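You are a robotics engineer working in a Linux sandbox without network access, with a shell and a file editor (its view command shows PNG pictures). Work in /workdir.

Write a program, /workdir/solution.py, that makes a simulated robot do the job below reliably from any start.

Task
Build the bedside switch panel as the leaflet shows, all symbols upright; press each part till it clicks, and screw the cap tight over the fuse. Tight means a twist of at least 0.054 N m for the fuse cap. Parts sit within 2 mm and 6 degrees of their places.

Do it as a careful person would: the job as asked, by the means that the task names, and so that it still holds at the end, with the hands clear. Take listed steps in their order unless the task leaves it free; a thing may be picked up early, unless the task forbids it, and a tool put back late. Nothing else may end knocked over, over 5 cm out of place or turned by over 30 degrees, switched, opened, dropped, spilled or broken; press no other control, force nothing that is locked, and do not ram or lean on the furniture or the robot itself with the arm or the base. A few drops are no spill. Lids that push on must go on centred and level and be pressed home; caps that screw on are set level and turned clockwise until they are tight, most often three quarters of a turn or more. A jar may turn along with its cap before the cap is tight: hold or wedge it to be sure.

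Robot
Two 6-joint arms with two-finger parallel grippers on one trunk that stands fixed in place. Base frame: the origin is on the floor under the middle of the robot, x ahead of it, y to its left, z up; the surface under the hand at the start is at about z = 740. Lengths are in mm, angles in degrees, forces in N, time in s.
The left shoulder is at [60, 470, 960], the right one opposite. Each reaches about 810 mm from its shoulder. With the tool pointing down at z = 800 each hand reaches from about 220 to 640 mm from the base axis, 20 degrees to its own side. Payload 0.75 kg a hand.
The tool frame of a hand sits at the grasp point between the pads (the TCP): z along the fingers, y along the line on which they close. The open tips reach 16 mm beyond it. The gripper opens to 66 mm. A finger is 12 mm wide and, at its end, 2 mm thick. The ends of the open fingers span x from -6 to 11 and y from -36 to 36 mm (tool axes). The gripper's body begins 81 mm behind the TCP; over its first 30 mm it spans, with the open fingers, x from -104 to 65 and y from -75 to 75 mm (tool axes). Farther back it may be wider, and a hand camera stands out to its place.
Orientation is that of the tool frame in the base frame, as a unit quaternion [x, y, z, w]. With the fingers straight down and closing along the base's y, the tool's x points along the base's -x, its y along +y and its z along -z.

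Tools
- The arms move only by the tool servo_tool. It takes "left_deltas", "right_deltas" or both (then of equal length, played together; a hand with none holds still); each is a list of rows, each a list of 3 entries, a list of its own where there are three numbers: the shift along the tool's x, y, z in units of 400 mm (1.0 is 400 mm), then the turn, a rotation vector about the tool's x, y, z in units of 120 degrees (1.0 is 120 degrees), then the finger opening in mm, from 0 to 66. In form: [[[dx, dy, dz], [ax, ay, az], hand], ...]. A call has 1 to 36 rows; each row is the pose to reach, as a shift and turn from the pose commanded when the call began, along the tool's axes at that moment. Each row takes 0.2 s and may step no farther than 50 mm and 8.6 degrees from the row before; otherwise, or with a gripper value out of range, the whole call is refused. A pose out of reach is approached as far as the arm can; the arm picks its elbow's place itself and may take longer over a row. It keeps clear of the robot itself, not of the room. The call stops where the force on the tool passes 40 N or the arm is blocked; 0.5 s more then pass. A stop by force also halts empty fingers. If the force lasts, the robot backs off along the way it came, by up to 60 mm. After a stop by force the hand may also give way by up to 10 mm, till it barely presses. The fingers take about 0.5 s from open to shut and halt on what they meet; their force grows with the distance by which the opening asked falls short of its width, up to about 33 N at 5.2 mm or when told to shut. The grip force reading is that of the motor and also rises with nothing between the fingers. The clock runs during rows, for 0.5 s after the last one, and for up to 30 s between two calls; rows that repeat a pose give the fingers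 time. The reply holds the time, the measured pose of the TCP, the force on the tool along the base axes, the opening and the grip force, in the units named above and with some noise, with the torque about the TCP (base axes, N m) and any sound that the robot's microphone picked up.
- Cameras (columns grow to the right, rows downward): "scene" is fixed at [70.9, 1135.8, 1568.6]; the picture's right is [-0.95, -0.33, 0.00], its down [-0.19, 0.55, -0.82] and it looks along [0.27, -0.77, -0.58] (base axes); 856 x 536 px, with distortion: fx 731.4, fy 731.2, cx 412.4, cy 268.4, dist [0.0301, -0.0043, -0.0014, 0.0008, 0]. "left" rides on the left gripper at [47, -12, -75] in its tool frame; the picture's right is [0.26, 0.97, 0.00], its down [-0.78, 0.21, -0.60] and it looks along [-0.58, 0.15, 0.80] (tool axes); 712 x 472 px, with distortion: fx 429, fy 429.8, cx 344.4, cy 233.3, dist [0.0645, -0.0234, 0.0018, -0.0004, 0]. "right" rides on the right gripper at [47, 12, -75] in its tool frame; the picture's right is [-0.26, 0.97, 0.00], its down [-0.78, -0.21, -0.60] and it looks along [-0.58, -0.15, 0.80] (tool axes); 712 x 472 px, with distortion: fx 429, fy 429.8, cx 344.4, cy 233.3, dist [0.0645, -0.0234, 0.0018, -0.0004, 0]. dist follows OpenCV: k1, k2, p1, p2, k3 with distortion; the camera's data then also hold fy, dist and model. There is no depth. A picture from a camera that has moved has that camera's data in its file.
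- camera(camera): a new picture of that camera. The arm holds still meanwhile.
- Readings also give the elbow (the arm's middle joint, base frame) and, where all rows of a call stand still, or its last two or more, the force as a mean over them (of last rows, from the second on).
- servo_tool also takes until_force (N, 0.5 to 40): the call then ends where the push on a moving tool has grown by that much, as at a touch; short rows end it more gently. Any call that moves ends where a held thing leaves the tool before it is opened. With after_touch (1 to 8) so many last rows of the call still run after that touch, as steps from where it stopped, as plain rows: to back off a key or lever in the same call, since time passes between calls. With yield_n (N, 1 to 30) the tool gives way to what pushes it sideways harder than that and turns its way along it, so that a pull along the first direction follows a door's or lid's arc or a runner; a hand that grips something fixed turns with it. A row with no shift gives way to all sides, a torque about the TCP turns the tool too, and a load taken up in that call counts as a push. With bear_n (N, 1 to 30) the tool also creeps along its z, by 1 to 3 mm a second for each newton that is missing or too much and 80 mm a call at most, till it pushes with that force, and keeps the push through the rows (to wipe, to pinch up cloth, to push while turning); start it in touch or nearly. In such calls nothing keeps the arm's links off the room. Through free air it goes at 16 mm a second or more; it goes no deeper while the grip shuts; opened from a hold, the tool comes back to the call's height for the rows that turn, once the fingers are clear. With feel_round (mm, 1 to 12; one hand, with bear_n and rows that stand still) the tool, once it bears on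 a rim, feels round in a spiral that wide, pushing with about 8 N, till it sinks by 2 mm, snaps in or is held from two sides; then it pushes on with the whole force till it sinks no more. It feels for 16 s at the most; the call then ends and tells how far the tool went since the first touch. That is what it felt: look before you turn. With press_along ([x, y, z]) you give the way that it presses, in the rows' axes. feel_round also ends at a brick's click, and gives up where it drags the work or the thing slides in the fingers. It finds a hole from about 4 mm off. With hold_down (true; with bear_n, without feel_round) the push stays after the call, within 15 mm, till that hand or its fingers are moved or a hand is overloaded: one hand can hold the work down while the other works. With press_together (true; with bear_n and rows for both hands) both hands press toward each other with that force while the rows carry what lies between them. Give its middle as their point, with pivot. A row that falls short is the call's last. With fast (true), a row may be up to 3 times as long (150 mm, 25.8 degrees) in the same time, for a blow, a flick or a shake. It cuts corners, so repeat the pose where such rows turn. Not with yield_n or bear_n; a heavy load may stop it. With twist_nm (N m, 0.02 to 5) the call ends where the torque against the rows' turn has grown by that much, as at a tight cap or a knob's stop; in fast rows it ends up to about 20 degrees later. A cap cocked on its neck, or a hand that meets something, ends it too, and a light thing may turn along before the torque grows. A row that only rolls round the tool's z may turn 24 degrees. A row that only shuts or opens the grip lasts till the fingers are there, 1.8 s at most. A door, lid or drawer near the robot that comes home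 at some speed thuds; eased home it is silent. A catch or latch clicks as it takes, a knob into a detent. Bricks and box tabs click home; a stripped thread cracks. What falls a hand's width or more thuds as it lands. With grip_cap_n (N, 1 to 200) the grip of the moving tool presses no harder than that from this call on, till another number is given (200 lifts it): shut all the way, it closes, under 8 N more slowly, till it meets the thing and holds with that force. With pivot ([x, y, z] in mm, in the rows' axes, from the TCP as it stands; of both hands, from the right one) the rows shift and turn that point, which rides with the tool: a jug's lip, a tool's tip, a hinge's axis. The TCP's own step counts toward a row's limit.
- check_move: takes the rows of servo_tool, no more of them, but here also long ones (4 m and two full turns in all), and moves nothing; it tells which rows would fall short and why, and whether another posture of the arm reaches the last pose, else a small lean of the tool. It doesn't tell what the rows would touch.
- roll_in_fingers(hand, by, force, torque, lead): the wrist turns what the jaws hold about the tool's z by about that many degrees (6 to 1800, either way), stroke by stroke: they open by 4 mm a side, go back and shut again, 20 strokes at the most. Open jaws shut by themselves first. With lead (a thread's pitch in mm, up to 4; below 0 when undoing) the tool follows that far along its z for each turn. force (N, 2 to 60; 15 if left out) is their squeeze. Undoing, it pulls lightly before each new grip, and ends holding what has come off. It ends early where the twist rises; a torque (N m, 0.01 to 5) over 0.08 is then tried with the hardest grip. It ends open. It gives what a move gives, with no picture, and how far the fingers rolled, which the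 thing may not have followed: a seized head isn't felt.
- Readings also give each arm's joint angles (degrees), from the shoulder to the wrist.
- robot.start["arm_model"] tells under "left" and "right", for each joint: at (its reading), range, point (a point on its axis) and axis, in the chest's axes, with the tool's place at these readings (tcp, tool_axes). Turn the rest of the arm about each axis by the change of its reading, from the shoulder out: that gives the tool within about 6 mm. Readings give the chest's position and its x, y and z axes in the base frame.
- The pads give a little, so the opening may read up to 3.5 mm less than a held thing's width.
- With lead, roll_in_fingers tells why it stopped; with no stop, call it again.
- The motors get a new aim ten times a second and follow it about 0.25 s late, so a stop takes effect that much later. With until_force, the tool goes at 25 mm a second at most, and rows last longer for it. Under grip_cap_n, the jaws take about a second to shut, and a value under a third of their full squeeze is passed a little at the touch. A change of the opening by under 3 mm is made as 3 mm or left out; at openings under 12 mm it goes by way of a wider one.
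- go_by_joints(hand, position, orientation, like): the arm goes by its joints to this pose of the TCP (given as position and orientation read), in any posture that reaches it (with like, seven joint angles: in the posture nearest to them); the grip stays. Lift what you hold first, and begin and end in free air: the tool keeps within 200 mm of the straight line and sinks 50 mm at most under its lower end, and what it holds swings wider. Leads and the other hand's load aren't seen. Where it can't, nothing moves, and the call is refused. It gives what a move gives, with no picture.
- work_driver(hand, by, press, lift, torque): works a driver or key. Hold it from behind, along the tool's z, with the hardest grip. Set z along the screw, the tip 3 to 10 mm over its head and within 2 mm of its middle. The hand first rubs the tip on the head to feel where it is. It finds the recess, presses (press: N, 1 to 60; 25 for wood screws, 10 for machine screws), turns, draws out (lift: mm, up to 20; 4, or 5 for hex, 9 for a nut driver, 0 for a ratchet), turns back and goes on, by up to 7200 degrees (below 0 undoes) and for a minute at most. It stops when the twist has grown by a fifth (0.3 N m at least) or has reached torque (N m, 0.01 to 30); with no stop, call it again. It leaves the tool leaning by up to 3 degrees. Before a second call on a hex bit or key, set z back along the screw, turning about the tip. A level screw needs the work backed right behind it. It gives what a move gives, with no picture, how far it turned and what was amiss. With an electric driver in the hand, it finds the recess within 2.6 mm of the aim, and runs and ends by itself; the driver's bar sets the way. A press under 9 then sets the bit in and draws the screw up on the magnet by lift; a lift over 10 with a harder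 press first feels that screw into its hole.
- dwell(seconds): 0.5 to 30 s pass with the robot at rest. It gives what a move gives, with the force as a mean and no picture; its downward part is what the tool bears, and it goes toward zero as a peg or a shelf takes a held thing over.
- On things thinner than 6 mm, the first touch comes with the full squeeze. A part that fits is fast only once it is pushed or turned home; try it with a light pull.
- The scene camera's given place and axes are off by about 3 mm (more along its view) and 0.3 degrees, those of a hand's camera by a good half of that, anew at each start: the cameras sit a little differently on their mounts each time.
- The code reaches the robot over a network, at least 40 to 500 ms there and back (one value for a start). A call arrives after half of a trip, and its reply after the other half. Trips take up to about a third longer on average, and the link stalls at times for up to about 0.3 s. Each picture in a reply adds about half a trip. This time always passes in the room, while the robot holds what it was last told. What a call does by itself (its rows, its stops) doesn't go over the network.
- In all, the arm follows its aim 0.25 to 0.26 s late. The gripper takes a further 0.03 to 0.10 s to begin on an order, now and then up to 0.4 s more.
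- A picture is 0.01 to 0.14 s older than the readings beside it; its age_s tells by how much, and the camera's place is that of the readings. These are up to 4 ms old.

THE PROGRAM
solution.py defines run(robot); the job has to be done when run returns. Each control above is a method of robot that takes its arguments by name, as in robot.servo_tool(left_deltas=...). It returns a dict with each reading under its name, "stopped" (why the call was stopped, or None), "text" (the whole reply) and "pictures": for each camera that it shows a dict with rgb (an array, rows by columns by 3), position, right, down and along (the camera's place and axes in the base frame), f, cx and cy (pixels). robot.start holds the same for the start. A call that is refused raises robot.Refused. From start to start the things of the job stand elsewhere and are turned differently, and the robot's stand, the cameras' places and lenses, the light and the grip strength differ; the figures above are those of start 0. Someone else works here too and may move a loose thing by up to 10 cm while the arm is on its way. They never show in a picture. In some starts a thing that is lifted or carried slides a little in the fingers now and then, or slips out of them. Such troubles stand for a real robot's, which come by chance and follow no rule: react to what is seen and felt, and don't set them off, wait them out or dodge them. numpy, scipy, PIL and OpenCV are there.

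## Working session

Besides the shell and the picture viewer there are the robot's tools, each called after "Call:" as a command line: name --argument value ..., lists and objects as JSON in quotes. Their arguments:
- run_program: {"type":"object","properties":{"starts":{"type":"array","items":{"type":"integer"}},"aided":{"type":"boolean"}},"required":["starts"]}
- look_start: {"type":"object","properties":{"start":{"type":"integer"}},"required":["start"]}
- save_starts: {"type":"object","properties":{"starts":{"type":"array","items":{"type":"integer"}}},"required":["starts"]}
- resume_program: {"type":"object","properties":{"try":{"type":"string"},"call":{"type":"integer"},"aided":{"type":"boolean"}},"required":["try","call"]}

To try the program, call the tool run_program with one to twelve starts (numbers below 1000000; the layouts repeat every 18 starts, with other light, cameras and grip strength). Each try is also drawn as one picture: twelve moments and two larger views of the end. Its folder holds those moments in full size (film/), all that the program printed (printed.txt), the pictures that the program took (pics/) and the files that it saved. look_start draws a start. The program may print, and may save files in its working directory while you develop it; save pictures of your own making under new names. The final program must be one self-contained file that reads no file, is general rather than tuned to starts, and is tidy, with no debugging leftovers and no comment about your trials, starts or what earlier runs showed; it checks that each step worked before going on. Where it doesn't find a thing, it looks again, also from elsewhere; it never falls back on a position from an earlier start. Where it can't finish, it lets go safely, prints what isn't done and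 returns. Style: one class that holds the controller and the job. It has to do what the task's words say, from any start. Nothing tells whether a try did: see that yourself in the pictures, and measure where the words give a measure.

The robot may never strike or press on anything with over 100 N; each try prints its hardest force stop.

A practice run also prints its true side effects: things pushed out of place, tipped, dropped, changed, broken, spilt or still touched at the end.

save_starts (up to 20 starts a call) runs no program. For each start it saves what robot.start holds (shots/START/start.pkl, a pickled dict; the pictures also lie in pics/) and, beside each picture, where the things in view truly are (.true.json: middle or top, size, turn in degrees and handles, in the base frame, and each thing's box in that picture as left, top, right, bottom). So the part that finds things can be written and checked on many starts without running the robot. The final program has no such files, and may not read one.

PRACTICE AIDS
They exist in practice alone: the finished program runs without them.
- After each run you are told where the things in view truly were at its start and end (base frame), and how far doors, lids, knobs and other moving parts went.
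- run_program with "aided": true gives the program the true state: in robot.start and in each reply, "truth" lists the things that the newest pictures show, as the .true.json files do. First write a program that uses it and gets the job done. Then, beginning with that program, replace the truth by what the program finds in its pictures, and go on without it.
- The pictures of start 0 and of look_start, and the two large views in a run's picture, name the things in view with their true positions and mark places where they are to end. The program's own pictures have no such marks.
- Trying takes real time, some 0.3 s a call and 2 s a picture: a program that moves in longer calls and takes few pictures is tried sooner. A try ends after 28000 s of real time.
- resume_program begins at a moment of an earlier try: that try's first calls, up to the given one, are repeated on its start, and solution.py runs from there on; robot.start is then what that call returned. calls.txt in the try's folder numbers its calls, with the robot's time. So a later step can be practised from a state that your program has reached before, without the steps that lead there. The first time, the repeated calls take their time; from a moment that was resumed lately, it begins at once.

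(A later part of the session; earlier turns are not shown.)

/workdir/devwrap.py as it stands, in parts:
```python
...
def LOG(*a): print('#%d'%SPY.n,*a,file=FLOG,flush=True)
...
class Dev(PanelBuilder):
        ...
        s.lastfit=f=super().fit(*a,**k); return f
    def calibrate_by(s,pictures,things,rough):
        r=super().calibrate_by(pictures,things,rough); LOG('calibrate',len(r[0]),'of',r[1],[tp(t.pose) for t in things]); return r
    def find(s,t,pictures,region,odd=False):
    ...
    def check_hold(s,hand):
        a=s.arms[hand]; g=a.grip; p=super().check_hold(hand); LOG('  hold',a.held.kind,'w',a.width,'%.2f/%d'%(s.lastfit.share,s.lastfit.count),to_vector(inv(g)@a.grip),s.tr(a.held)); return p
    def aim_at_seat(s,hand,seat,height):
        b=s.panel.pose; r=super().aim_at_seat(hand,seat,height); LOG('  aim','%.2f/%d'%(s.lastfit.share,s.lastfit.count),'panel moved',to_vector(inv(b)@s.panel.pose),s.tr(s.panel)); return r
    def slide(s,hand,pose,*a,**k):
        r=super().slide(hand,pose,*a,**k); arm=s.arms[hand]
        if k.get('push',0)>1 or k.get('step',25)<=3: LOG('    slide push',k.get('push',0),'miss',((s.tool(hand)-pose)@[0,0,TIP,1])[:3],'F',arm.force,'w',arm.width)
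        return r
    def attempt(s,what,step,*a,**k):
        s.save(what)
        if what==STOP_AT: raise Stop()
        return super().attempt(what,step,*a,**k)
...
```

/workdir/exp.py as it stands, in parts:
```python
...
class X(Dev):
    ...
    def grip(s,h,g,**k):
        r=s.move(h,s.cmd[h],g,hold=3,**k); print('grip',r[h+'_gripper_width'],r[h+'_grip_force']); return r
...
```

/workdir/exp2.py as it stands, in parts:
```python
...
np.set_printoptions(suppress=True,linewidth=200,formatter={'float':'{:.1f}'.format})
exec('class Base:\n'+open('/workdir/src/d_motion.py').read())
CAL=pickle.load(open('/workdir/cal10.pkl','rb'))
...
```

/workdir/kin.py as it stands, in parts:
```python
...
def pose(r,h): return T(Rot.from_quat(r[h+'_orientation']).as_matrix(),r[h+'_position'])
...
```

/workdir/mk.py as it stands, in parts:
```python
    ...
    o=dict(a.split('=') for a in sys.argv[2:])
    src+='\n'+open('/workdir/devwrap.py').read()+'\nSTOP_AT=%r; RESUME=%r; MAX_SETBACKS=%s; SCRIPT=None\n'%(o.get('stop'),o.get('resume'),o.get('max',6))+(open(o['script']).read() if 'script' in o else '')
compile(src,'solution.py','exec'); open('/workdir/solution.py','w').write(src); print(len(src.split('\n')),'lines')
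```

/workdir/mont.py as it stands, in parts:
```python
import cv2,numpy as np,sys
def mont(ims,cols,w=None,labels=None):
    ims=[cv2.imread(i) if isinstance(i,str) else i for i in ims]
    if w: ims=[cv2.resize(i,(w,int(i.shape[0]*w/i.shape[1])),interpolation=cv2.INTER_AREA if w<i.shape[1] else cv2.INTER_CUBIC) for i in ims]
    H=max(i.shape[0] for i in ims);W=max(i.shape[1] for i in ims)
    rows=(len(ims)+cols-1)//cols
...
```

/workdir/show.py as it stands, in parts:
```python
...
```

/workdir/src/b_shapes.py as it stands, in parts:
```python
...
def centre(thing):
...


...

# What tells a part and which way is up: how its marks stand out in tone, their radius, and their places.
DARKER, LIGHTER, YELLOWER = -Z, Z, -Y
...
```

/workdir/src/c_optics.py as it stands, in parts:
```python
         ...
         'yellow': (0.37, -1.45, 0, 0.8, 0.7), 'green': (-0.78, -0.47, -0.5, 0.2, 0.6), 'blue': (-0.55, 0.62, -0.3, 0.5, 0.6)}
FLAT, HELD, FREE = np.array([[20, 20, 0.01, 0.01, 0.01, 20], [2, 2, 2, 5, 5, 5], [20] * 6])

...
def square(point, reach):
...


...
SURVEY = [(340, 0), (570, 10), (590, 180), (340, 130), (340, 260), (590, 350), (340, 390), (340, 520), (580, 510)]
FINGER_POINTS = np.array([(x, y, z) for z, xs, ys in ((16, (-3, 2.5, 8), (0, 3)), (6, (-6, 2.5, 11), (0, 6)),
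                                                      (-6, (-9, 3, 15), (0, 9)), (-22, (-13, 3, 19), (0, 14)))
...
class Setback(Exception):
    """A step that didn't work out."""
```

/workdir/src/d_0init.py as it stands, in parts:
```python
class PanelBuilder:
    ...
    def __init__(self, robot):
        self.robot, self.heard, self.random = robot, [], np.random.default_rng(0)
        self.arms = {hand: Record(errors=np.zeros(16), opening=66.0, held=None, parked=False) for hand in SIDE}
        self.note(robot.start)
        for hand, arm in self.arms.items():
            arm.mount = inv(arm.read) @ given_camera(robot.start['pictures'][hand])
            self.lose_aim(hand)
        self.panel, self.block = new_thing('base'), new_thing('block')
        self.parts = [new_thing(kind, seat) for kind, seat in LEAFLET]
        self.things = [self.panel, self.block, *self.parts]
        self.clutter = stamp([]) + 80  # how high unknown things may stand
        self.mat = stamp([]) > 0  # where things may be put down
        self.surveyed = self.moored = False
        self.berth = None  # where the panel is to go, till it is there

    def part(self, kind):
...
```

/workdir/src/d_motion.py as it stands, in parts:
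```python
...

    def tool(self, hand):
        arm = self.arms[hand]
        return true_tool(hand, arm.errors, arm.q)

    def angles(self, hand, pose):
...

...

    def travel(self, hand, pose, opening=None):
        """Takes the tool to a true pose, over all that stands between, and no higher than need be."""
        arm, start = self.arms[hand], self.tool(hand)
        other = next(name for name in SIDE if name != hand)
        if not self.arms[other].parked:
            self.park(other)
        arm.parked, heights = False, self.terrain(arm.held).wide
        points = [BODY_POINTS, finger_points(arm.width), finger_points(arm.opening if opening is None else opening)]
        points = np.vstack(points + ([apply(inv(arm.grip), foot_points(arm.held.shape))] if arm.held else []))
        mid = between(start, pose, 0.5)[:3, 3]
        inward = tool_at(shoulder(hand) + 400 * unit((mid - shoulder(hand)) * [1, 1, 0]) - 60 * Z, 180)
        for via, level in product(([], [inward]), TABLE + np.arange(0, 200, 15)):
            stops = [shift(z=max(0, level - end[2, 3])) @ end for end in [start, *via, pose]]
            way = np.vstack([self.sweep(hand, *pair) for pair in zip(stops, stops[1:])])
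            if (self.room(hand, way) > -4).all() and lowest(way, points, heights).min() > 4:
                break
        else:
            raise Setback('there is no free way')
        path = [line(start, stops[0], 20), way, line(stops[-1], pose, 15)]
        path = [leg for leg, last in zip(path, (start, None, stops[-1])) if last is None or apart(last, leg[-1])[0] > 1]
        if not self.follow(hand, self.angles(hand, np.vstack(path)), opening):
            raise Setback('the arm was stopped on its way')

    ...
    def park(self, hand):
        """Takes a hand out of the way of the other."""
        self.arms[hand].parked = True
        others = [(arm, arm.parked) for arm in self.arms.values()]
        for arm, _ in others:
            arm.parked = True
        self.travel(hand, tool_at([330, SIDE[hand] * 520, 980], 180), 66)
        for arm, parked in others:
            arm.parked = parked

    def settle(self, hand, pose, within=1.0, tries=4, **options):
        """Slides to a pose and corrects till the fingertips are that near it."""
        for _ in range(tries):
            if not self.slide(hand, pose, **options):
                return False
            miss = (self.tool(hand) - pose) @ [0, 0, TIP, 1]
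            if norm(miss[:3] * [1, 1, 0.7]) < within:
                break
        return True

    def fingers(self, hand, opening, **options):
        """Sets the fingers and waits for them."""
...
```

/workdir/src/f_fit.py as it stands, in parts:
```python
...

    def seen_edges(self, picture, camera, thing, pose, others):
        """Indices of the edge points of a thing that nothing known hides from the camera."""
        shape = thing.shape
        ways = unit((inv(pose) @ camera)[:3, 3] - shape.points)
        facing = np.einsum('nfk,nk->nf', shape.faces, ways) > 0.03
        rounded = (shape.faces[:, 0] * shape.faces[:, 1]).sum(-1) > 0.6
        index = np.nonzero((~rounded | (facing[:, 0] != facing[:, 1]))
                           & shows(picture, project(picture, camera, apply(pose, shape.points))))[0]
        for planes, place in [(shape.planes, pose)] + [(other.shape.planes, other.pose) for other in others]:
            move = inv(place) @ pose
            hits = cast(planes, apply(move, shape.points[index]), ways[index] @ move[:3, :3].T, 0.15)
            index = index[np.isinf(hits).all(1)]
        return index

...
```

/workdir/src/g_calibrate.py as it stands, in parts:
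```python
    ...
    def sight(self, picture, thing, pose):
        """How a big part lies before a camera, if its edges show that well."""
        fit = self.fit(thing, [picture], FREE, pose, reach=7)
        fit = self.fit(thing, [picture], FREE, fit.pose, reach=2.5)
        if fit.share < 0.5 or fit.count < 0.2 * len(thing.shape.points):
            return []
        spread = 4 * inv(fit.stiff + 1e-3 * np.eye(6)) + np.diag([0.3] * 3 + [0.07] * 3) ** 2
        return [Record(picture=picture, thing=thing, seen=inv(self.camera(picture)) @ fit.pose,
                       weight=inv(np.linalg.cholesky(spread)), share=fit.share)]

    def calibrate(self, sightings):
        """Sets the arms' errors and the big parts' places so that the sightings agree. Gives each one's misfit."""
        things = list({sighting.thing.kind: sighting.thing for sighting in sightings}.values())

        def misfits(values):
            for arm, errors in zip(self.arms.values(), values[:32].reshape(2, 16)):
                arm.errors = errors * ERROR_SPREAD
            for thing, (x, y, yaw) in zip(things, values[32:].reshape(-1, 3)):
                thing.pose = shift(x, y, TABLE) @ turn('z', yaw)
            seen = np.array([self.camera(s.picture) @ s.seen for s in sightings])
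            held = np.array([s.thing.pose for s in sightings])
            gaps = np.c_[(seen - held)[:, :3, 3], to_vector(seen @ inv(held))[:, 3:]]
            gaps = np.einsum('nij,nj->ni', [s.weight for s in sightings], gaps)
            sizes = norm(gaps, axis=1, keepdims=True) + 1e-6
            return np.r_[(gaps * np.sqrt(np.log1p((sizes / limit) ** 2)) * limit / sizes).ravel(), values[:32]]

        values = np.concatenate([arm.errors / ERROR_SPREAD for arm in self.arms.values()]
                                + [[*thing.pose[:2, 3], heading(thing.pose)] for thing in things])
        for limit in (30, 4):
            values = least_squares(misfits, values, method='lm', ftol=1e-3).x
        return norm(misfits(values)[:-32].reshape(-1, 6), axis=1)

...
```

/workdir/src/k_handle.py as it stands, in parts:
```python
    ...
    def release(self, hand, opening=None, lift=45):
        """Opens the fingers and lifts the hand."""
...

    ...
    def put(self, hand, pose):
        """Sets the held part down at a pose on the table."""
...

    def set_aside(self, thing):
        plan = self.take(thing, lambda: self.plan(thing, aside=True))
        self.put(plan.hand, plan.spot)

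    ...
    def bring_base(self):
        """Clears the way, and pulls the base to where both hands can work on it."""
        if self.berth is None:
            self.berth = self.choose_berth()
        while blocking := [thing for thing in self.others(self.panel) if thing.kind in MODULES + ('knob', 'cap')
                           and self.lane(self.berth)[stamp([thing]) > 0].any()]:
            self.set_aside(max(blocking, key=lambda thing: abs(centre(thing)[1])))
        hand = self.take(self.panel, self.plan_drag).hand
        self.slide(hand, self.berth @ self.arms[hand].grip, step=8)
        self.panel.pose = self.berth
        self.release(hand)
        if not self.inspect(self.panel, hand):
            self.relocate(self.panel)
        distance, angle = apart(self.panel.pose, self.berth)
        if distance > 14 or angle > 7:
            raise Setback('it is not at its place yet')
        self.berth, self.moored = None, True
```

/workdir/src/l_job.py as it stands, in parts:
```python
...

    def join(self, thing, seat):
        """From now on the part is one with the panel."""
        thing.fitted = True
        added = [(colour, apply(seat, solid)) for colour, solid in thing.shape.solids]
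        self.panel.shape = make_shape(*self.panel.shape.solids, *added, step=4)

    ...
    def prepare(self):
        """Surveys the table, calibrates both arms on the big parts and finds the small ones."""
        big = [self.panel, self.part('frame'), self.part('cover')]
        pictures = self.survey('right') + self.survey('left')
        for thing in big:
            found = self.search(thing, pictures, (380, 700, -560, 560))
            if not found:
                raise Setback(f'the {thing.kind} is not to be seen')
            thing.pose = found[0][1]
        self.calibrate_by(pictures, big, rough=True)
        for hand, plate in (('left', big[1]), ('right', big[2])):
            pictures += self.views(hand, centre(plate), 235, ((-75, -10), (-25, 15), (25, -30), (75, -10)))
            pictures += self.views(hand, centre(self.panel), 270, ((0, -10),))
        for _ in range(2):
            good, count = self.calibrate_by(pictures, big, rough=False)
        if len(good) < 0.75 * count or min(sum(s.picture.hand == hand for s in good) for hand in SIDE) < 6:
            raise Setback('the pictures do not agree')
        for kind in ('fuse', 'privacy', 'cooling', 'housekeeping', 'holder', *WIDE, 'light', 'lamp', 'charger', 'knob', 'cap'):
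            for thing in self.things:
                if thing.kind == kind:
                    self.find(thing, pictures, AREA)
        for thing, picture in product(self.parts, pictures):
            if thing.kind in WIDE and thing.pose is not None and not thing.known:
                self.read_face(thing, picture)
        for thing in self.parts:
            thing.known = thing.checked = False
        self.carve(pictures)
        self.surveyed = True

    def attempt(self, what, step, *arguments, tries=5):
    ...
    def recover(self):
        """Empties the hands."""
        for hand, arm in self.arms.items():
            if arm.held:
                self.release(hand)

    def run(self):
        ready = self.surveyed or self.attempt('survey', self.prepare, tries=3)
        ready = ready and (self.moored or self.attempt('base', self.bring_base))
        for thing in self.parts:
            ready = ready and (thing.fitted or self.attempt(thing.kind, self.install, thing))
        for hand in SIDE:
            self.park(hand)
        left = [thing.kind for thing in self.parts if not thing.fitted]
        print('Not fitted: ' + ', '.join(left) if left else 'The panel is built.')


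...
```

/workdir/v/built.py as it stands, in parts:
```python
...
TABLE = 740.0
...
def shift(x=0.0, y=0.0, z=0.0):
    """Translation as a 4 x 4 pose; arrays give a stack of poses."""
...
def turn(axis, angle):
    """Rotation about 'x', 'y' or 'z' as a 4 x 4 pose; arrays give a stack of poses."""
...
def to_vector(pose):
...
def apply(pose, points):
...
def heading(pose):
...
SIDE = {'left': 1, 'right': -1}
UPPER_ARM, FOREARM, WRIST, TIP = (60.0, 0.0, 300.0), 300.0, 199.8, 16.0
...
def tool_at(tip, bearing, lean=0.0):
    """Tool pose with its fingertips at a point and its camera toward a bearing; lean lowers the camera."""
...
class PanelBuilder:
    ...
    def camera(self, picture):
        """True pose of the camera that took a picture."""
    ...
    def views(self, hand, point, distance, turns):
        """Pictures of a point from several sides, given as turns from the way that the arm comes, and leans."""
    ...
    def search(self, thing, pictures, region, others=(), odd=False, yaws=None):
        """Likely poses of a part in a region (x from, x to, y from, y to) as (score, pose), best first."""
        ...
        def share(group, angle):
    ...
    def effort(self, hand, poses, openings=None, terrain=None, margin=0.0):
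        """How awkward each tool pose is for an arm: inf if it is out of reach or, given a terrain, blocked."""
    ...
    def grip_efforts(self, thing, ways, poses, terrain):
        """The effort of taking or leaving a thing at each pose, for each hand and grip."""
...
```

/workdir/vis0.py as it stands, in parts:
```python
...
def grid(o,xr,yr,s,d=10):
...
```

```bash
cd /workdir && python3 - <<'E'
p='src/g_calibrate.py'; s=open(p).read()
s=s.replace("{sighting.thing.kind: sighting.thing for sighting in sightings}","{id(sighting.thing): sighting.thing for sighting in sightings}")
s=s.replace("""        return [Record(picture=picture, thing=thing, seen=inv(self.camera(picture)) @ fit.pose,
                       weight=inv(np.linalg.cholesky(spread)), share=fit.share)]
""","""        return [Record(hand=picture.hand, q=picture.q, thing=thing, seen=inv(self.camera(picture)) @ fit.pose,
                       weight=inv(np.linalg.cholesky(spread)))]
""")
s=s.replace("self.camera(s.picture) @ s.seen","self.camera(s) @ s.seen")
a=s.index("    def calibrate_by")
s=s[:a]+'''    def calibrate_by(self, pictures, things, rough=False):
        """Calibrates on the big parts in these pictures; rough if the cameras may still be degrees off.
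        Gives the sightings that agree and their share."""
        sightings = []
        for picture, thing in product(pictures, things):
            if len(self.seen_edges(picture, self.camera(picture), thing, thing.pose)) > 0.2 * len(thing.shape.points):
                poses = [thing.pose]
                if rough:
                    yaws = heading(thing.pose) + np.arange(-9, 10, 3)
                    poses = [pose for _, pose in self.search(thing, [picture], square(centre(thing), 50), yaws=yaws)]
                sightings += self.sight(picture, thing, poses[0]) if poses else []
        if not sightings:
            raise Setback('the big parts are not to be seen')
        misfits = self.calibrate(sightings + self.sightings)
        good = [sighting for sighting, misfit in zip(sightings, misfits) if misfit < 4]
        return good, len(good) / len(sightings)

    def keep(self, sightings):
        """Keeps sightings for later calibrations, each tied to its part as that lies now."""
        places = {id(sighting.thing): Record(pose=sighting.thing.pose) for sighting in sightings}
        for sighting in sightings:
            sighting.thing = places[id(sighting.thing)]
        self.sightings += sightings

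'''
open(p,'w').write(s)
p='src/f_fit.py'; s=open(p).read()
s=s.replace("def seen_edges(self, picture, camera, thing, pose, others):","def seen_edges(self, picture, camera, thing, pose, others=()):")
s=s.rstrip('\n')+'\n\n'
open(p,'w').write(s)
p='src/d_0init.py'; s=open(p).read()
s=s.replace("        self.surveyed = self.moored = False\n","        self.sightings = []  # of big parts, on which the arms are calibrated\n        self.moored = False\n")
open(p,'w').write(s)
p='src/c_optics.py'; s=open(p).read()
s=s.replace("FLAT, HELD, FREE = np.array([[20, 20, 0.01, 0.01, 0.01, 20], [2, 2, 2, 5, 5, 5], [20] * 6])",
"""# How far a fit may shift and turn a shape, along and about x, y and z.
FLAT, NEAR, HELD, FREE = np.array([[20, 20, 0.01, 0.01, 0.01, 20], [4, 4, 2, 0.3, 0.3, 2], [2, 2, 2, 5, 5, 5], [20] * 6])""")
open(p,'w').write(s)

p='src/k_handle.py'; s=open(p).read()
s=s.replace("""        self.berth, self.moored = None, True
""","""        pictures = [picture for hand in (hand, self.other(hand)) for distance, angle, lean in PANEL_VIEWS
                    for picture in self.views(hand, centre(self.panel), distance, [(angle, lean)])]
        self.keep(self.calibrate_by(pictures, [self.panel])[0])
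        self.berth, self.moored = None, True
""")
s=s.replace("""    def set_aside(self, thing):""",'''    def put_away(self, hand):
        """Sets the held part down wherever that can be done with the grip that it has."""
        arm = self.arms[hand]
        terrain = self.terrain(arm.held)
        poses, drawback = self.places(arm.held, terrain)
        ways = Record(poses=arm.grip[None], widths=np.array([arm.width]))
        cost = self.grip_efforts(arm.held, ways, poses, terrain)[list(SIDE).index(hand), :, 0] + drawback
        if not np.isfinite(cost).any():
            raise Setback('there is no place for it')
        self.put(hand, poses[cost.argmin()])

    def set_aside(self, thing):''')
open(p,'w').write(s)
p='src/d_motion.py'; s=open(p).read()
s=s.replace("""        other = next(name for name in SIDE if name != hand)
        if not self.arms[other].parked:
            self.park(other)
        arm.parked, heights = False, self.terrain(arm.held).wide
""","""        if not parking and not self.arms[self.other(hand)].parked:
            self.park(self.other(hand))
        arm.parked, heights = parking, self.terrain(arm.held).wide
""")
s=s.replace("def travel(self, hand, pose, opening=None):","def travel(self, hand, pose, opening=None, parking=False):")
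a=s.index("        self.arms[hand].parked = True\n"); b=s.index("    def settle")
s=s[:a]+"        self.travel(hand, tool_at([330, SIDE[hand] * 520, 980], 180), 66, parking=True)\n\n"+s[b:]
s=s.replace("    def tool(self, hand):","""    @staticmethod
    def other(hand):
        return 'left' if hand == 'right' else 'right'

    def tool(self, hand):""")
open(p,'w').write(s)
p='src/c_optics.py'; s=open(p).read()
s=s.replace("FINGER_POINTS = ","PANEL_VIEWS = [(270, -70, -10), (200, -20, 10), (200, 25, -25), (240, 70, -10)]  # distance, turn, lean\nFINGER_POINTS = ",1)
open(p,'w').write(s)

p='src/l_job.py'; s=open(p).read()
a=s.index("    def aim_at_seat"); b=s.index("    def join(")
s=s[:a]+'''    def aim_at_seat(self, hand, seat):
        """The tool's pose with the held part in its seat, by one picture of both."""
        arm = self.arms[hand]
        picture = self.check_hold(hand)
        fit = self.fit(self.panel, [picture], NEAR, others=[arm.held], reach=7)
        if fit.count < 60:
            return self.panel.pose @ seat @ arm.grip
        if fit.share < 0.5:
            self.panel.checked = False
            raise Setback('the panel is not as it was')
        self.panel.pose = shift(*fit.pose[:2, 3], TABLE) @ turn('z', heading(fit.pose))
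        return fit.pose @ seat @ arm.grip

    def short_of(self, hand, tool):
        """How far the fingertips are above where they would be with the tool at this pose."""
        return ((self.tool(hand) - tool) @ [0, 0, TIP, 1])[2]

    def enter(self, hand, seat):
        """Lowers the held part into the mouth of its seat, anew if it catches. Gives the tool's pose for the seat."""
        arm = self.arms[hand]
        hover, *stages, inside = STAGES.get(arm.held.kind, STAGES['module'])
        self.travel(hand, shift(z=hover) @ self.panel.pose @ seat @ arm.grip)
        for x, y in ((0, 0), (0, 0), (1, 0), (-1, 0), (0, 1), (0, -1), (1, 1), (-1, -1)):
            self.heard.clear()
            tool = self.aim_at_seat(hand, seat @ shift(x, y))
            for height in stages:
                if not self.settle(hand, shift(z=height) @ tool, 0.6, 4, step=4) \\
                        or self.short_of(hand, tool) > height + 3:
                    break
            else:
                self.slide(hand, shift(z=inside) @ tool, step=2.5, push=0.1)
                if self.short_of(hand, tool) < inside + 3.5:
                    return tool
            self.slide(hand, shift(z=hover - self.short_of(hand, tool)) @ self.tool(hand), step=10)
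        raise Setback('it does not go in')

    def press(self, hand, tool, forces):
        """Presses down toward a pose, harder and harder, till something clicks. True if it did."""
        for force in forces:
            if self.heard or not self.slide(hand, tool, push=force, step=4):
                break
        self.slide(hand, self.tool(hand), push=0.1)
        return bool(self.heard)

    def press_on(self, hand, point):
        """Presses on a point of the panel with the fingers shut. True if something clicked."""
        bearings, leans = (grid.ravel() for grid in np.meshgrid(np.arange(0, 360, 15), (-15, 0, 15, 25)))
        poses = tool_at(apply(self.panel.pose, np.array(point))[0], bearings, leans) @ shift(x=-2.5)
        cost = self.effort(hand, poses) + abs(self.angles(hand, poses) - self.arms[hand].q).sum(-1) / 300
        tool = poses[np.nanargmin(cost)]
        self.travel(hand, shift(z=22) @ tool)
        self.fingers(hand, 0)
        self.settle(hand, shift(z=10) @ tool, 1.2, 2, step=7)
        clicked = self.press(hand, tool, (2, 10, 18, 25, 31, 36))
        self.slide(hand, shift(z=35) @ tool, step=15)
        return clicked

    def insert(self, thing, hand):
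        """Fits the held part."""
        arm = self.arms[hand]
        seats = self.seats(thing, np.eye(4))
        poses = self.panel.pose @ seats @ arm.grip
        seat = seats[np.nanargmin(self.effort(hand, poses) + abs(self.angles(hand, poses) - arm.q).sum(-1) / 1000)]
        tool = self.enter(hand, seat)
        clicked = self.press(hand, tool, (2, 9, 16, 23, 30))
        self.release(hand, arm.width + 10)
        thing.pose = self.panel.pose @ seat
        if not clicked:
            self.press_on(hand, apply(seat, np.array([0, 0, thing.shape.corners[:, 2].max()]))[0])
        self.join(thing, seat)

'''+s[b:]
s=s.replace("""            good, count = self.calibrate_by(pictures, big, rough=False)
        if len(good) < 0.75 * count or min(sum(s.picture.hand == hand for s in good) for hand in SIDE) < 6:""","""            good, share = self.calibrate_by(pictures, big)
        if share < 0.75 or min(sum(sighting.hand == hand for sighting in good) for hand in SIDE) < 6:""")
s=s.replace("        self.surveyed = True\n","        self.keep(good)\n")
s=s.replace("ready = self.surveyed or self.attempt(","ready = bool(self.sightings) or self.attempt(")
s=s.replace("""            if arm.held:
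                self.release(hand)
""","""            if arm.held:
                self.put_away(hand)
""")
open(p,'w').write(s)
p='src/b_shapes.py'; s=open(p).read()
s=s.replace("# What tells a part","""# Heights over its seat at which a part is looked at, is lined up, and must have gone in.
STAGES = {'frame': (22, 9, 2), 'module': (44, 37, 24, 12), 'cover': (30, 20, 9), 'fuse': (30, 21, 10),
          'cap': (22, 9, 2), 'knob': (24, 13, 4)}

# What tells a part""")
open(p,'w').write(s)
p='devwrap.py'; s=open(p).read()
s=s.replace("def calibrate_by(s,pictures,things,rough):","def calibrate_by(s,pictures,things,rough=False):")
s=s.replace("LOG('calibrate',len(r[0]),'of',r[1],","LOG('calibrate',len(r[0]),'share %.2f'%r[1],")
a=s.index("    def aim_at_seat"); b=s.index("    def slide")
s=s[:a]+"""    def aim_at_seat(s,hand,seat):
        b=s.panel.pose; r=super().aim_at_seat(hand,seat); LOG('  aim','%.2f/%d'%(s.lastfit.share,s.lastfit.count),'panel moved',to_vector(inv(b)@s.lastfit.pose)); return r
"""+s[b:]
s=s.replace("if k.get('push',0)>1 or k.get('step',25)<=3: LOG(","if (k.get('push',0) and k.get('step',25)<25) or k.get('step',25)<=4: LOG(")
open(p,'w').write(s)
E
python3 mk.py dev stop=cover max=2
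```

```text
1503 lines
```

Call:
run_program --starts '[10,0]' --aided true

```text
start 10: the program ran to its end; ended at 976 s after 593 calls; force stops 2, the hardest at 42 N; side effects: none; picture: runs/016_start10/film.png
truly, at the start (base frame, mm): switch panel base middle [526.0, 156.0, 766.0], turned -92.0 degrees; fuse middle [352.0, -134.0, 756.0], turned -86.0 degrees; grid frame middle [496.0, 383.0, 745.0], turned -88.0 degrees; light switch middle [380.0, 134.0, 751.0], turned 153.0 degrees; light switch middle [370.0, -22.0, 757.0], turned -76.0 degrees; lamp switch middle [332.0, 425.0, 751.0], turned 168.0 degrees; cooling switch middle [351.0, 211.0, 751.0], turned 138.0 degrees; fan regulator middle [359.0, 42.0, 761.0], turned 173.0 degrees; socket module middle [507.0, 531.0, 755.0], turned -2.0 degrees; charger module middle [339.0, -216.0, 751.0], turned -159.0 degrees; privacy switch middle [290.0, 509.0, 751.0], turned 48.0 degrees; housekeeping switch middle [286.0, 72.0, 751.0], turned 96.0 degrees; fuse holder middle [278.0, -53.0, 751.0], turned 166.0 degrees; fuse cap middle [369.0, -71.0, 749.0], turned 9.0 degrees; cover plate middle [515.0, -134.0, 745.0], turned -82.0 degrees; regulator knob middle [608.0, -135.0, 751.0], turned 82.0 degrees
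truly, at the end (base frame, mm): switch panel base middle [356.0, 98.0, 766.0], turned -90.0 degrees; fuse middle [352.0, -134.0, 756.0], turned -86.0 degrees; grid frame middle [356.0, 87.0, 792.0], turned -90.0 degrees; light switch middle [391.0, 143.0, 795.0], turned -90.0 degrees; light switch middle [391.0, 121.0, 795.0], turned -90.0 degrees; lamp switch middle [391.0, 98.0, 795.0], turned -89.0 degrees; cooling switch middle [391.0, 76.0, 795.0], turned -90.0 degrees; fan regulator middle [391.0, 42.0, 798.0], turned -90.0 degrees; socket module middle [321.0, 132.0, 793.0], turned -90.0 degrees; charger module middle [321.0, 98.0, 793.0], turned -90.0 degrees; privacy switch middle [321.0, 76.0, 795.0], turned -90.0 degrees; housekeeping switch middle [321.0, 53.0, 795.0], turned -90.0 degrees; fuse holder middle [321.0, 31.0, 795.0], turned -90.0 degrees; fuse cap middle [369.0, -71.0, 749.0], turned 9.0 degrees; cover plate middle [515.0, -134.0, 745.0], turned -82.0 degrees; regulator knob middle [608.0, -135.0, 751.0], turned 82.0 degrees
light: the fingers missed it
stopped

start 0: the program ran to its end; ended at 362 s after 163 calls; force stops 0; side effects: none; picture: runs/016_start0/film.png
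truly, at the start (base frame, mm): switch panel base middle [566.0, 102.0, 766.0], turned -100.0 degrees; fuse middle [440.0, -208.0, 756.0], turned -90.0 degrees; grid frame middle [620.0, 347.0, 745.0], turned 82.0 degrees; light switch middle [448.0, 296.0, 751.0], turned 116.0 degrees; light switch middle [478.0, -90.0, 751.0], turned -23.0 degrees; lamp switch middle [363.0, 426.0, 751.0], turned -50.0 degrees; cooling switch middle [443.0, 369.0, 751.0], turned -157.0 degrees; fan regulator middle [380.0, -105.0, 761.0], turned -169.0 degrees; socket module middle [401.0, 129.0, 755.0], turned -27.0 degrees; charger module middle [412.0, -307.0, 751.0], turned 31.0 degrees; privacy switch middle [437.0, 455.0, 751.0], turned 90.0 degrees; housekeeping switch middle [373.0, 18.0, 751.0], turned 93.0 degrees; fuse holder middle [321.0, 174.0, 751.0], turned -169.0 degrees; fuse cap middle [300.0, -131.0, 749.0], turned -77.0 degrees; cover plate middle [613.0, -189.0, 745.0], turned 89.0 degrees; regulator knob middle [486.0, -315.0, 747.0], turned 172.0 degrees
truly, at the end (base frame, mm): switch panel base middle [417.0, 28.0, 766.0], turned -90.0 degrees; grid frame middle [620.0, 347.0, 745.0], turned 82.0 degrees; light switch middle [448.0, 296.0, 751.0], turned 116.0 degrees; light switch middle [493.0, -243.0, 758.0], turned -100.0 degrees; lamp switch middle [363.0, 426.0, 751.0], turned -50.0 degrees; cooling switch middle [443.0, 369.0, 751.0], turned -157.0 degrees; fan regulator middle [347.0, -138.0, 761.0], turned 1.0 degrees; socket module middle [371.0, 251.0, 756.0], turned -160.0 degrees; charger module middle [412.0, -307.0, 751.0], turned 31.0 degrees; privacy switch middle [437.0, 455.0, 751.0], turned 90.0 degrees; housekeeping switch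 middle [449.0, -274.0, 758.0], turned 61.0 degrees; fuse holder middle [321.0, 174.0, 751.0], turned -169.0 degrees; fuse cap middle [300.0, -131.0, 749.0], turned -77.0 degrees; cover plate middle [613.0, -189.0, 745.0], turned 89.0 degrees; regulator knob middle [486.0, -315.0, 747.0], turned 172.0 degrees; vane middle [377.0, -482.0, 778.0], turned -90.0 degrees
base: it is not at its place yet
base: it is not at its place yet
base: it is not at its place yet
stopped
```

```bash
cd /workdir && cat > lg.sh <<'E'
#!/bin/bash
# lg.sh run [from] [to] [pattern]
awk -F'[# ]' -v a=${2:-0} -v b=${3:-99999} '!/^#/ || ($2>=a && $2<=b)' runs/$1/log.txt | grep -v "  find" | grep -E "${4:-.}" | cut -c1-${W:-150}
E
chmod +x lg.sh; ./lg.sh 016_start10 165 330 "calib|aim|slide|heard|STOP|SETB|====|base|hold"; echo; ./lg.sh 016_start0 120
```

```text
#180 calibrate 3 share 0.60 ['[355.3 89.0 0.0] y-89.3 t0.0']
#180 ==== frame real 277 sim 332
#190   hold frame w 28.3 0.87/111 [-0.3 0.4 0.3 0.0 0.2 0.1] | true frame d=[-1.7 4.3 3.9] y-90 t1 z804.0
#190   aim 0.59/21 panel moved [-1.3 -0.4 1.0 0.0 0.0 -0.0]
#191     slide push 0 miss [0.9 0.8 -1.3] F [-3.7 5.4 1.6] w 28.3
#192     slide push 0 miss [1.3 -0.1 -0.4] F [5.8 -7.1 -4.0] w 28.3
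#193     slide push 0 miss [0.3 1.7 -0.6] F [3.0 -2.8 -4.3] w 28.3
#194     slide push 0 miss [2.5 -1.2 1.6] F [-2.0 3.2 -2.1] w 28.3
#195     slide push 0.1 miss [-0.1 -0.9 0.2] F [0.4 -1.1 3.1] w 28.3
#196     slide push 2 miss [-0.1 -0.8 1.7] F [-0.7 -0.7 7.6] w 28.3
#197     slide push 9 miss [0.1 -0.8 1.0] F [-2.0 1.7 14.9] w 28.3
#198     slide push 16 miss [0.0 -0.9 0.9] F [-1.9 2.6 20.9] w 28.3
#199     slide push 23 miss [0.0 -1.0 0.8] F [1.5 -1.5 26.4] w 28.3
#200     slide push 30 miss [-0.1 -1.1 0.7] F [-1.4 1.2 29.2] w 28.3
#207     slide push 2 miss [-0.5 0.5 2.2] F [-4.2 4.4 9.7] w 0.0
#208     slide push 10 miss [-0.5 0.2 2.1] F [-2.1 3.8 19.0] w 0.0
#209     slide push 18 miss [-0.5 0.2 2.0] F [-5.7 7.4 25.3] w 0.0
#210     slide push 25 miss [-0.5 0.1 1.9] F [-3.0 5.0 33.0] w 0.0
#211     slide push 31 miss [-0.6 0.1 1.9] F [-3.5 5.2 38.7] w 0.0
#212     slide push 36 miss [0.6 0.9 2.1] F [3.3 -1.1 6.3] w 0.0
#214 ==== light real 308 sim 378
#220    STOPPED stopped in row 4 (left hand): the force on the tool passed its limit at 42 N (the readings are from after the stop); the commanded pos
#222 !! SETBACK <run_path>.Setback: the fingers missed it
#222 ==== take light real 320 sim 395
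#232   hold light w 43.8 0.92/85 [-0.3 0.8 1.8 -0.2 0.7 0.6] | true light d=[-3.8 6.1 0.2] y-96 t85 z760.0
#235     slide push 0 miss [0.3 0.2 1.1] F [-2.1 1.2 5.4] w 43.8
#237 ==== take light real 338 sim 418
#246   hold light w 43.8 0.86/102 [1.0 -0.8 1.4 -1.4 -1.3 -0.4] | true light d=[-3.0 5.4 0.4] y80 t1 z761.0
#248     slide push 0 miss [1.7 -0.9 1.6] F [-6.2 1.3 4.5] w 43.8
#250 ==== take light real 356 sim 441
#258   hold light w 43.8 0.74/98 [-0.3 0.5 0.6 -0.5 -0.5 -0.6] | true light d=[-1.7 4.7 0.9] y-90 t1 z818.0
#258   aim 0.83/279 panel moved [1.6 -0.9 1.5 0.0 -0.2 -0.1]
#259     slide push 0 miss [0.9 1.6 -1.7] F [0.5 1.0 2.5] w 43.8
#260     slide push 0 miss [1.0 1.2 -0.2] F [1.4 -1.9 -4.4] w 43.8
#261     slide push 0 miss [0.7 1.0 0.3] F [0.6 0.7 -0.2] w 43.8
#262     slide push 0 miss [0.4 0.5 0.5] F [-5.3 5.8 -0.4] w 43.8
#263     slide push 0 miss [1.3 -0.6 0.1] F [1.4 -1.3 2.9] w 43.8
#264     slide push 0 miss [-0.5 -0.6 -0.2] F [4.7 -5.4 -3.3] w 43.8
#265     slide push 0 miss [-0.6 -1.0 -0.1] F [2.5 -2.1 -3.0] w 43.8
#266     slide push 0 miss [-0.8 -0.7 0.0] F [1.2 -2.7 -1.5] w 43.8
#267     slide push 0.1 miss [-0.2 0.5 1.3] F [0.6 -1.1 2.2] w 43.8
#268     slide push 2 miss [-0.0 1.1 1.4] F [-1.7 1.9 10.2] w 43.8
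#269     slide push 9 miss [0.2 1.0 1.3] F [-6.0 6.2 15.6] w 43.8
#270     slide push 16 miss [0.3 1.0 1.2] F [-2.6 3.5 22.1] w 43.8
#271     slide push 23 miss [0.2 0.9 1.0] F [-2.6 3.8 27.4] w 43.8
#272     heard: snap
#272     slide push 30 miss [-0.1 1.0 -0.0] F [-1.9 2.3 35.2] w 43.8
#275 ==== light real 383 sim 474
#284   hold light w 43.8 0.84/101 [0.0 -0.4 2.0 1.0 -0.6 0.2] | true light d=[-1.1 4.2 0.9] y-90 t0 z822.0
#284   aim 0.85/337 panel moved [-1.4 -0.1 1.4 -0.2 -0.1 0.2]
#285     slide push 0 miss [0.8 0.5 -1.2] F [0.9 -0.9 2.4] w 43.8
#286     slide push 0 miss [-0.1 0.3 -1.0] F [5.3 -6.4 -2.4] w 43.8
#287     slide push 0 miss [-0.1 -0.5 -0.4] F [-2.5 2.7 -1.6] w 43.8
#288     slide push 0 miss [-0.2 -1.6 1.4] F [-0.3 -0.1 0.0] w 43.8
#289     slide push 0 miss [-1.0 -0.3 0.6] F [0.6 -0.7 3.0] w 43.8
#290     slide push 0 miss [-1.5 0.6 -0.4] F [-5.2 5.2 0.4] w 43.8
#291     slide push 0 miss [-1.2 0.0 0.1] F [2.0 -1.6 -1.9] w 43.8
#292     slide push 0 miss [-0.4 -0.9 0.1] F [0.4 -0.9 -0.2] w 43.8
#293     slide push 0.1 miss [-0.2 -0.2 1.5] F [1.0 -0.6 2.1] w 43.8
#294     slide push 2 miss [-0.1 -0.3 0.7] F [0.9 0.2 8.1] w 43.8
#295     slide push 9 miss [-0.3 -0.1 0.6] F [-3.6 3.5 11.2] w 43.8
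#296     slide push 16 miss [-0.4 -0.4 0.4] F [-2.9 4.1 19.3] w 43.8
#297     heard: snap
#297     slide push 23 miss [-0.4 -0.4 -0.9] F [6.1 -4.2 23.8] w 43.9
#300 ==== lamp real 408 sim 508
#309   hold lamp w 43.8 0.88/89 [-0.5 0.3 1.8 -0.7 -0.1 0.1] | true lamp d=[-3.4 5.9 0.1] y100 t1 z762.0
#312     slide push 0 miss [0.2 0.0 0.2] F [-4.2 1.8 6.7] w 43.8
#314 ==== take lamp real 425 sim 534
#325   hold lamp w 43.8 0.70/98 [-0.9 0.4 0.4 -0.8 -0.4 -0.6] | true lamp d=[-1.7 4.9 0.6] y-90 t1 z818.0
#325   aim 0.76/298 panel moved [0.6 0.1 1.5 -0.1 -0.2 -0.0]
#326     slide push 0 miss [0.3 -1.4 0.8] F [0.6 -1.8 3.1] w 43.8
#327     slide push 0 miss [0.9 -1.3 0.8] F [4.8 -6.3 -1.6] w 43.8
#328     slide push 0 miss [-0.4 0.4 -2.4] F [7.5 -8.2 -2.4] w 43.8
#329     slide push 0 miss [0.0 0.3 -0.4] F [0.5 0.1 -3.9] w 43.8
#330     slide push 0 miss [0.1 -0.3 0.1] F [0.7 -1.0 1.6] w 43.8

#122   observe base True 0.89/199 [562.1 101.4 -0.0] y-100.2 t0.0  moved 0.3 0.0 | true base d=[-4.4 -0.5 -0.0] y-100 t0 z740.0
#134   observe base True 0.86/561 [421.0 32.5 0.0] y-85.1 t0.0  moved 31.3 15.0 | true base d=[-3.5 -0.5 0.0] y-85 t0 z740.0
#134 !! SETBACK <run_path>.Setback: it is not at its place yet
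#134 ==== take base real 245 sim 306
#136   observe base True 0.79/76 [420.9 32.6 0.0] y-84.9 t0.0  moved 0.2 0.2 | true base d=[-3.6 -0.4 0.0] y-85 t0 z740.0
#149   observe base True 0.86/568 [418.3 30.2 0.0] y-87.8 t0.0  moved 27.8 12.4 | true base d=[-4.2 -0.8 0.0] y-88 t0 z740.0
#149 !! SETBACK <run_path>.Setback: it is not at its place yet
#149 ==== take base real 265 sim 336
#151   observe base True 0.91/191 [418.2 30.1 0.0] y-87.9 t0.0  moved 0.2 0.1 | true base d=[-4.3 -0.9 0.0] y-88 t0 z740.0
#163   observe base True 0.87/523 [413.0 26.8 0.0] y-90.5 t0.0  moved 21.6 9.6 | true base d=[-4.5 -1.2 0.0] y-90 t0 z740.0
#163 !! SETBACK <run_path>.Setback: it is not at its place yet
#163 ==== end real 281 sim 360
```

View /workdir/runs/016_start10/film.png

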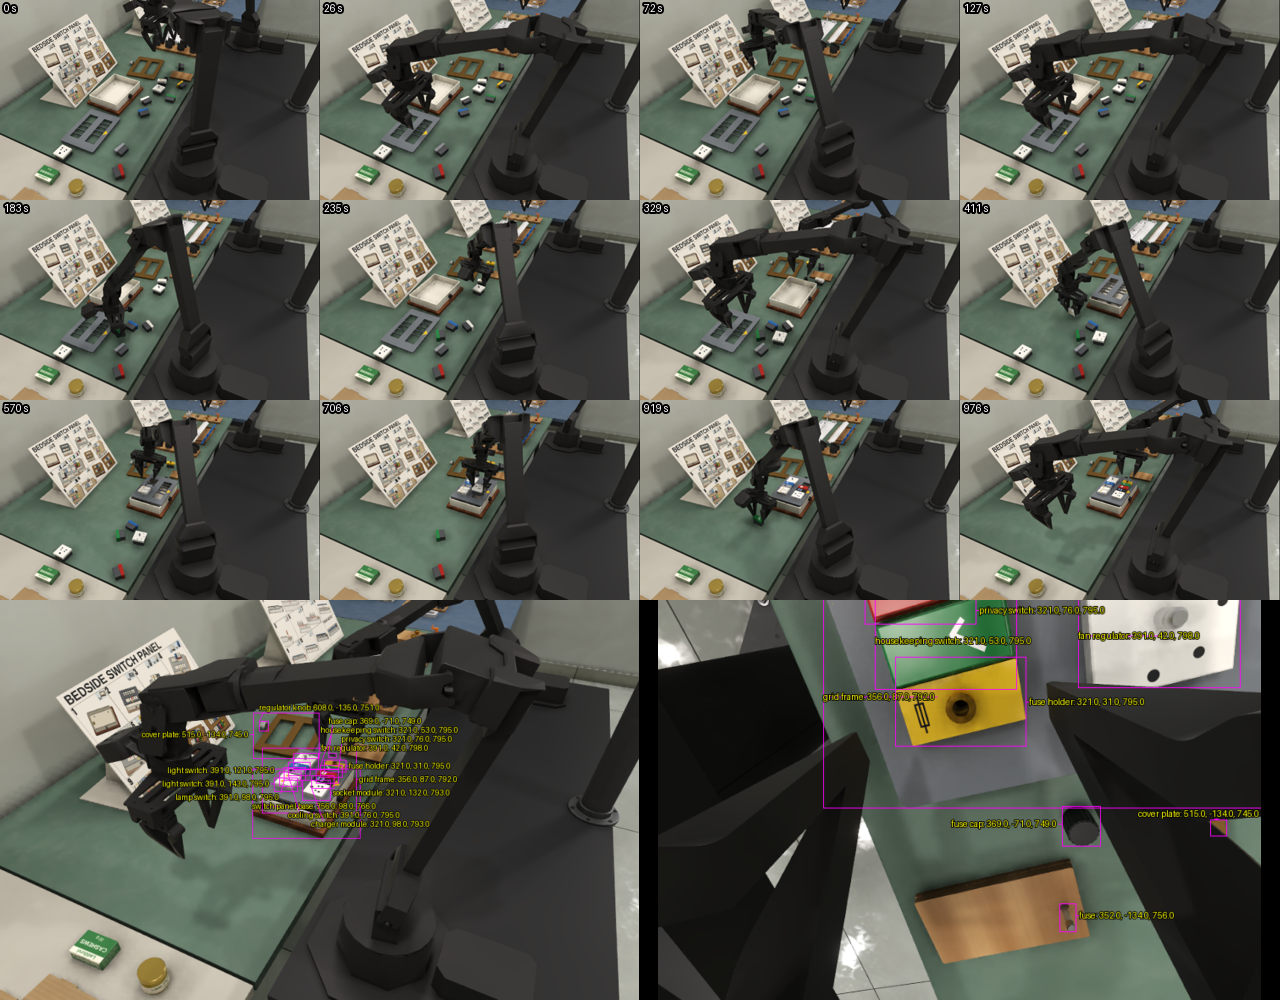

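```bash
cd /workdir && ./lg.sh 016_start10 150 186; ./lg.sh 016_start10 212 230;  ./lg.sh 016_start10 0 600 "heard|STOP|====" | tr '\n' ' ' | sed 's/real [0-9]* sim [0-9]*//g; s/====//g; s/  */ /g'; sed -n '211,213p' runs/016_start10/calls.txt; python3 show.py 016_start10 216 224 174 180 2>&1 | tail -1; ls runs/016_start10/d | grep png | sed -n '45,60p' | tr '\n' ' '
```

```text
#150   observe base True 0.90/226 [524.2 161.3 0.0] y-91.3 t0.0  moved 0.9 0.1 | true base d=[-2.3 5.4 0.0] y-92 t0 z740.0
#163   observe base True 0.65/482 [355.5 88.6 0.0] y-89.5 t0.0  moved 5.7 1.7 | true base d=[-2.0 -9.5 0.0] y-90 t0 z740.0
#180 calibrate 3 share 0.60 ['[355.3 89.0 0.0] y-89.3 t0.0']
#180 ==== frame real 277 sim 332
#180   plan frame left lean 0 q [11.0 35.0 100.0 -1.0 42.0 -77.0] -> None 0.0s
#183   observe frame True 0.87/301 [491.4 389.1 0.0] y-87.8 t0.0  moved 0.2 0.0 | true frame d=[-4.6 6.1 3.0] y-88 t0 z740.0
#183   plan frame left lean 0 q [11.0 35.0 100.0 -1.0 42.0 -77.0] -> None 0.0s
#212     slide push 36 miss [0.6 0.9 2.1] F [3.3 -1.1 6.3] w 0.0
#214 ==== light real 308 sim 378
#214   plan light left lean 0 q [43.0 20.0 131.0 -1.0 26.0 102.0] -> [457.0 263.0 9.5] y-100.0 t86.0 1.1s
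#216   observe light True 0.85/170 [303.9 295.3 9.5] y60.1 t86.0 known moved 0.4 0.1 | true light d=[-2.7 3.3 -0.3] y60 t86 z739.0
#216   plan light left lean 0 q [42.0 20.0 131.0 -1.0 26.0 102.0] -> [457.0 263.0 9.5] y-100.0 t86.0 1.1s
#220    STOPPED stopped in row 4 (left hand): the force on the tool passed its limit at 42 N (the readings are from after the stop); the commanded pos
#222 !! SETBACK <run_path>.Setback: the fingers missed it
#222 ==== take light real 320 sim 395
#222   plan light left lean 0 q [42.0 20.0 131.0 -1.0 26.0 102.0] -> [457.0 263.0 9.5] y-100.0 t86.0 1.1s
#224   observe light True 0.79/152 [305.5 296.2 9.5] y59.8 t86.0 known moved 1.8 0.3 | true light d=[-3.2 3.3 -0.3] y59 t86 z739.0
#224   plan light left lean 0 q [42.0 20.0 131.0 -1.0 27.0 102.0] -> [457.0 263.0 9.5] y-100.0 t86.0 0.8s
#0 survey #59 base #74 take light #87 take housekeeping #101 take holder #116 take regulator #132 take light #147 take base #180 frame #214 light #220 STOPPED stopped in row 4 (left hand): the force on the tool passed its limit at 42 N (the readings are from after the stop); the commanded pos #222 take light #237 take light #250 take light #272 heard: snap #275 light #297 heard: snap #300 lamp #314 take lamp #335 heard: snap #338 cooling #350 take cooling #363 take cooling #385 heard: snap #388 regulator #406 heard: snap #409 socket #428 heard: snap #431 charger #447 take charger #467 STOPPED stopped in row 1 (right hand): the force on the tool passed its limit at 42 N (the readings are from after the stop); the commanded po #477 heard: snap #479 privacy #494 take privacy #508 take privacy #529 heard: snap #532 housekeeping #545 take housekeeping #563 heard: snap #566 holder #590 heard: snap #593 cover #593 end 211 374.9 s servo_tool
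212 376.3 s servo_tool
213 377.4 s servo_tool
0165.png 0167.png 0169.png 0171.png 0174.png 0176.png 0178.png 0180.png 0183.png 0190.png 0216.png 0224.png 0232.png 0239.png 0246.png 0252.png 
```

```bash
cd /workdir && python3 show.py 016_start10 163 167 176 180 216 224; ./lg.sh 016_start10 456 479
```

```text
#456   hold charger w 43.8 0.80/68 [2.0 -0.4 1.0 1.3 -1.5 0.4] | true charger d=[-2.8 2.9 1.2] y-91 t0 z819.0
#456   aim 0.76/267 panel moved [1.6 -0.5 1.7 -0.0 0.1 0.2]
#457     slide push 0 miss [0.8 -0.8 -0.4] F [7.5 11.9 -3.1] w 43.8
#458     slide push 0 miss [0.6 -0.3 0.3] F [5.2 8.4 -1.0] w 43.8
#459     slide push 0 miss [-0.7 -1.2 -0.6] F [-4.5 -7.6 0.3] w 43.8
#460     slide push 0 miss [-0.2 -0.4 -0.2] F [-4.3 -7.1 1.0] w 43.8
#461     slide push 0 miss [0.3 -0.2 -0.3] F [1.2 1.0 4.0] w 43.8
#462     slide push 0.1 miss [-0.2 0.2 -0.3] F [-1.5 -2.0 2.1] w 43.8
#463     slide push 2 miss [-0.1 0.0 2.5] F [-2.3 -2.7 7.1] w 43.8
#464     slide push 9 miss [0.0 1.1 2.4] F [-5.9 -11.3 16.8] w 43.9
#465     slide push 16 miss [0.1 0.8 2.4] F [-0.7 -1.8 22.4] w 43.8
#466     slide push 23 miss [0.2 0.8 2.4] F [-3.0 -7.3 30.8] w 43.8
#467    STOPPED stopped in row 1 (right hand): the force on the tool passed its limit at 42 N (the readings are from after the stop); the commanded po
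#467     slide push 30 miss [-0.1 1.0 2.0] F [-0.5 0.0 3.8] w 43.8
#475     slide push 2 miss [0.6 0.9 7.1] F [1.0 0.1 10.4] w 0.0
#476     slide push 10 miss [0.9 0.7 6.8] F [1.6 2.0 21.8] w 0.0
#477     heard: snap
#477     slide push 18 miss [0.6 0.5 5.8] F [-1.7 -5.4 28.2] w 0.0
#479 ==== privacy real 612 sim 787
#479   plan privacy left lean 0 q [-8.0 11.0 149.0 -1.0 17.0 -140.0] -> [478.0 383.0 9.5] y-80.0 t86.0 1.4s
```

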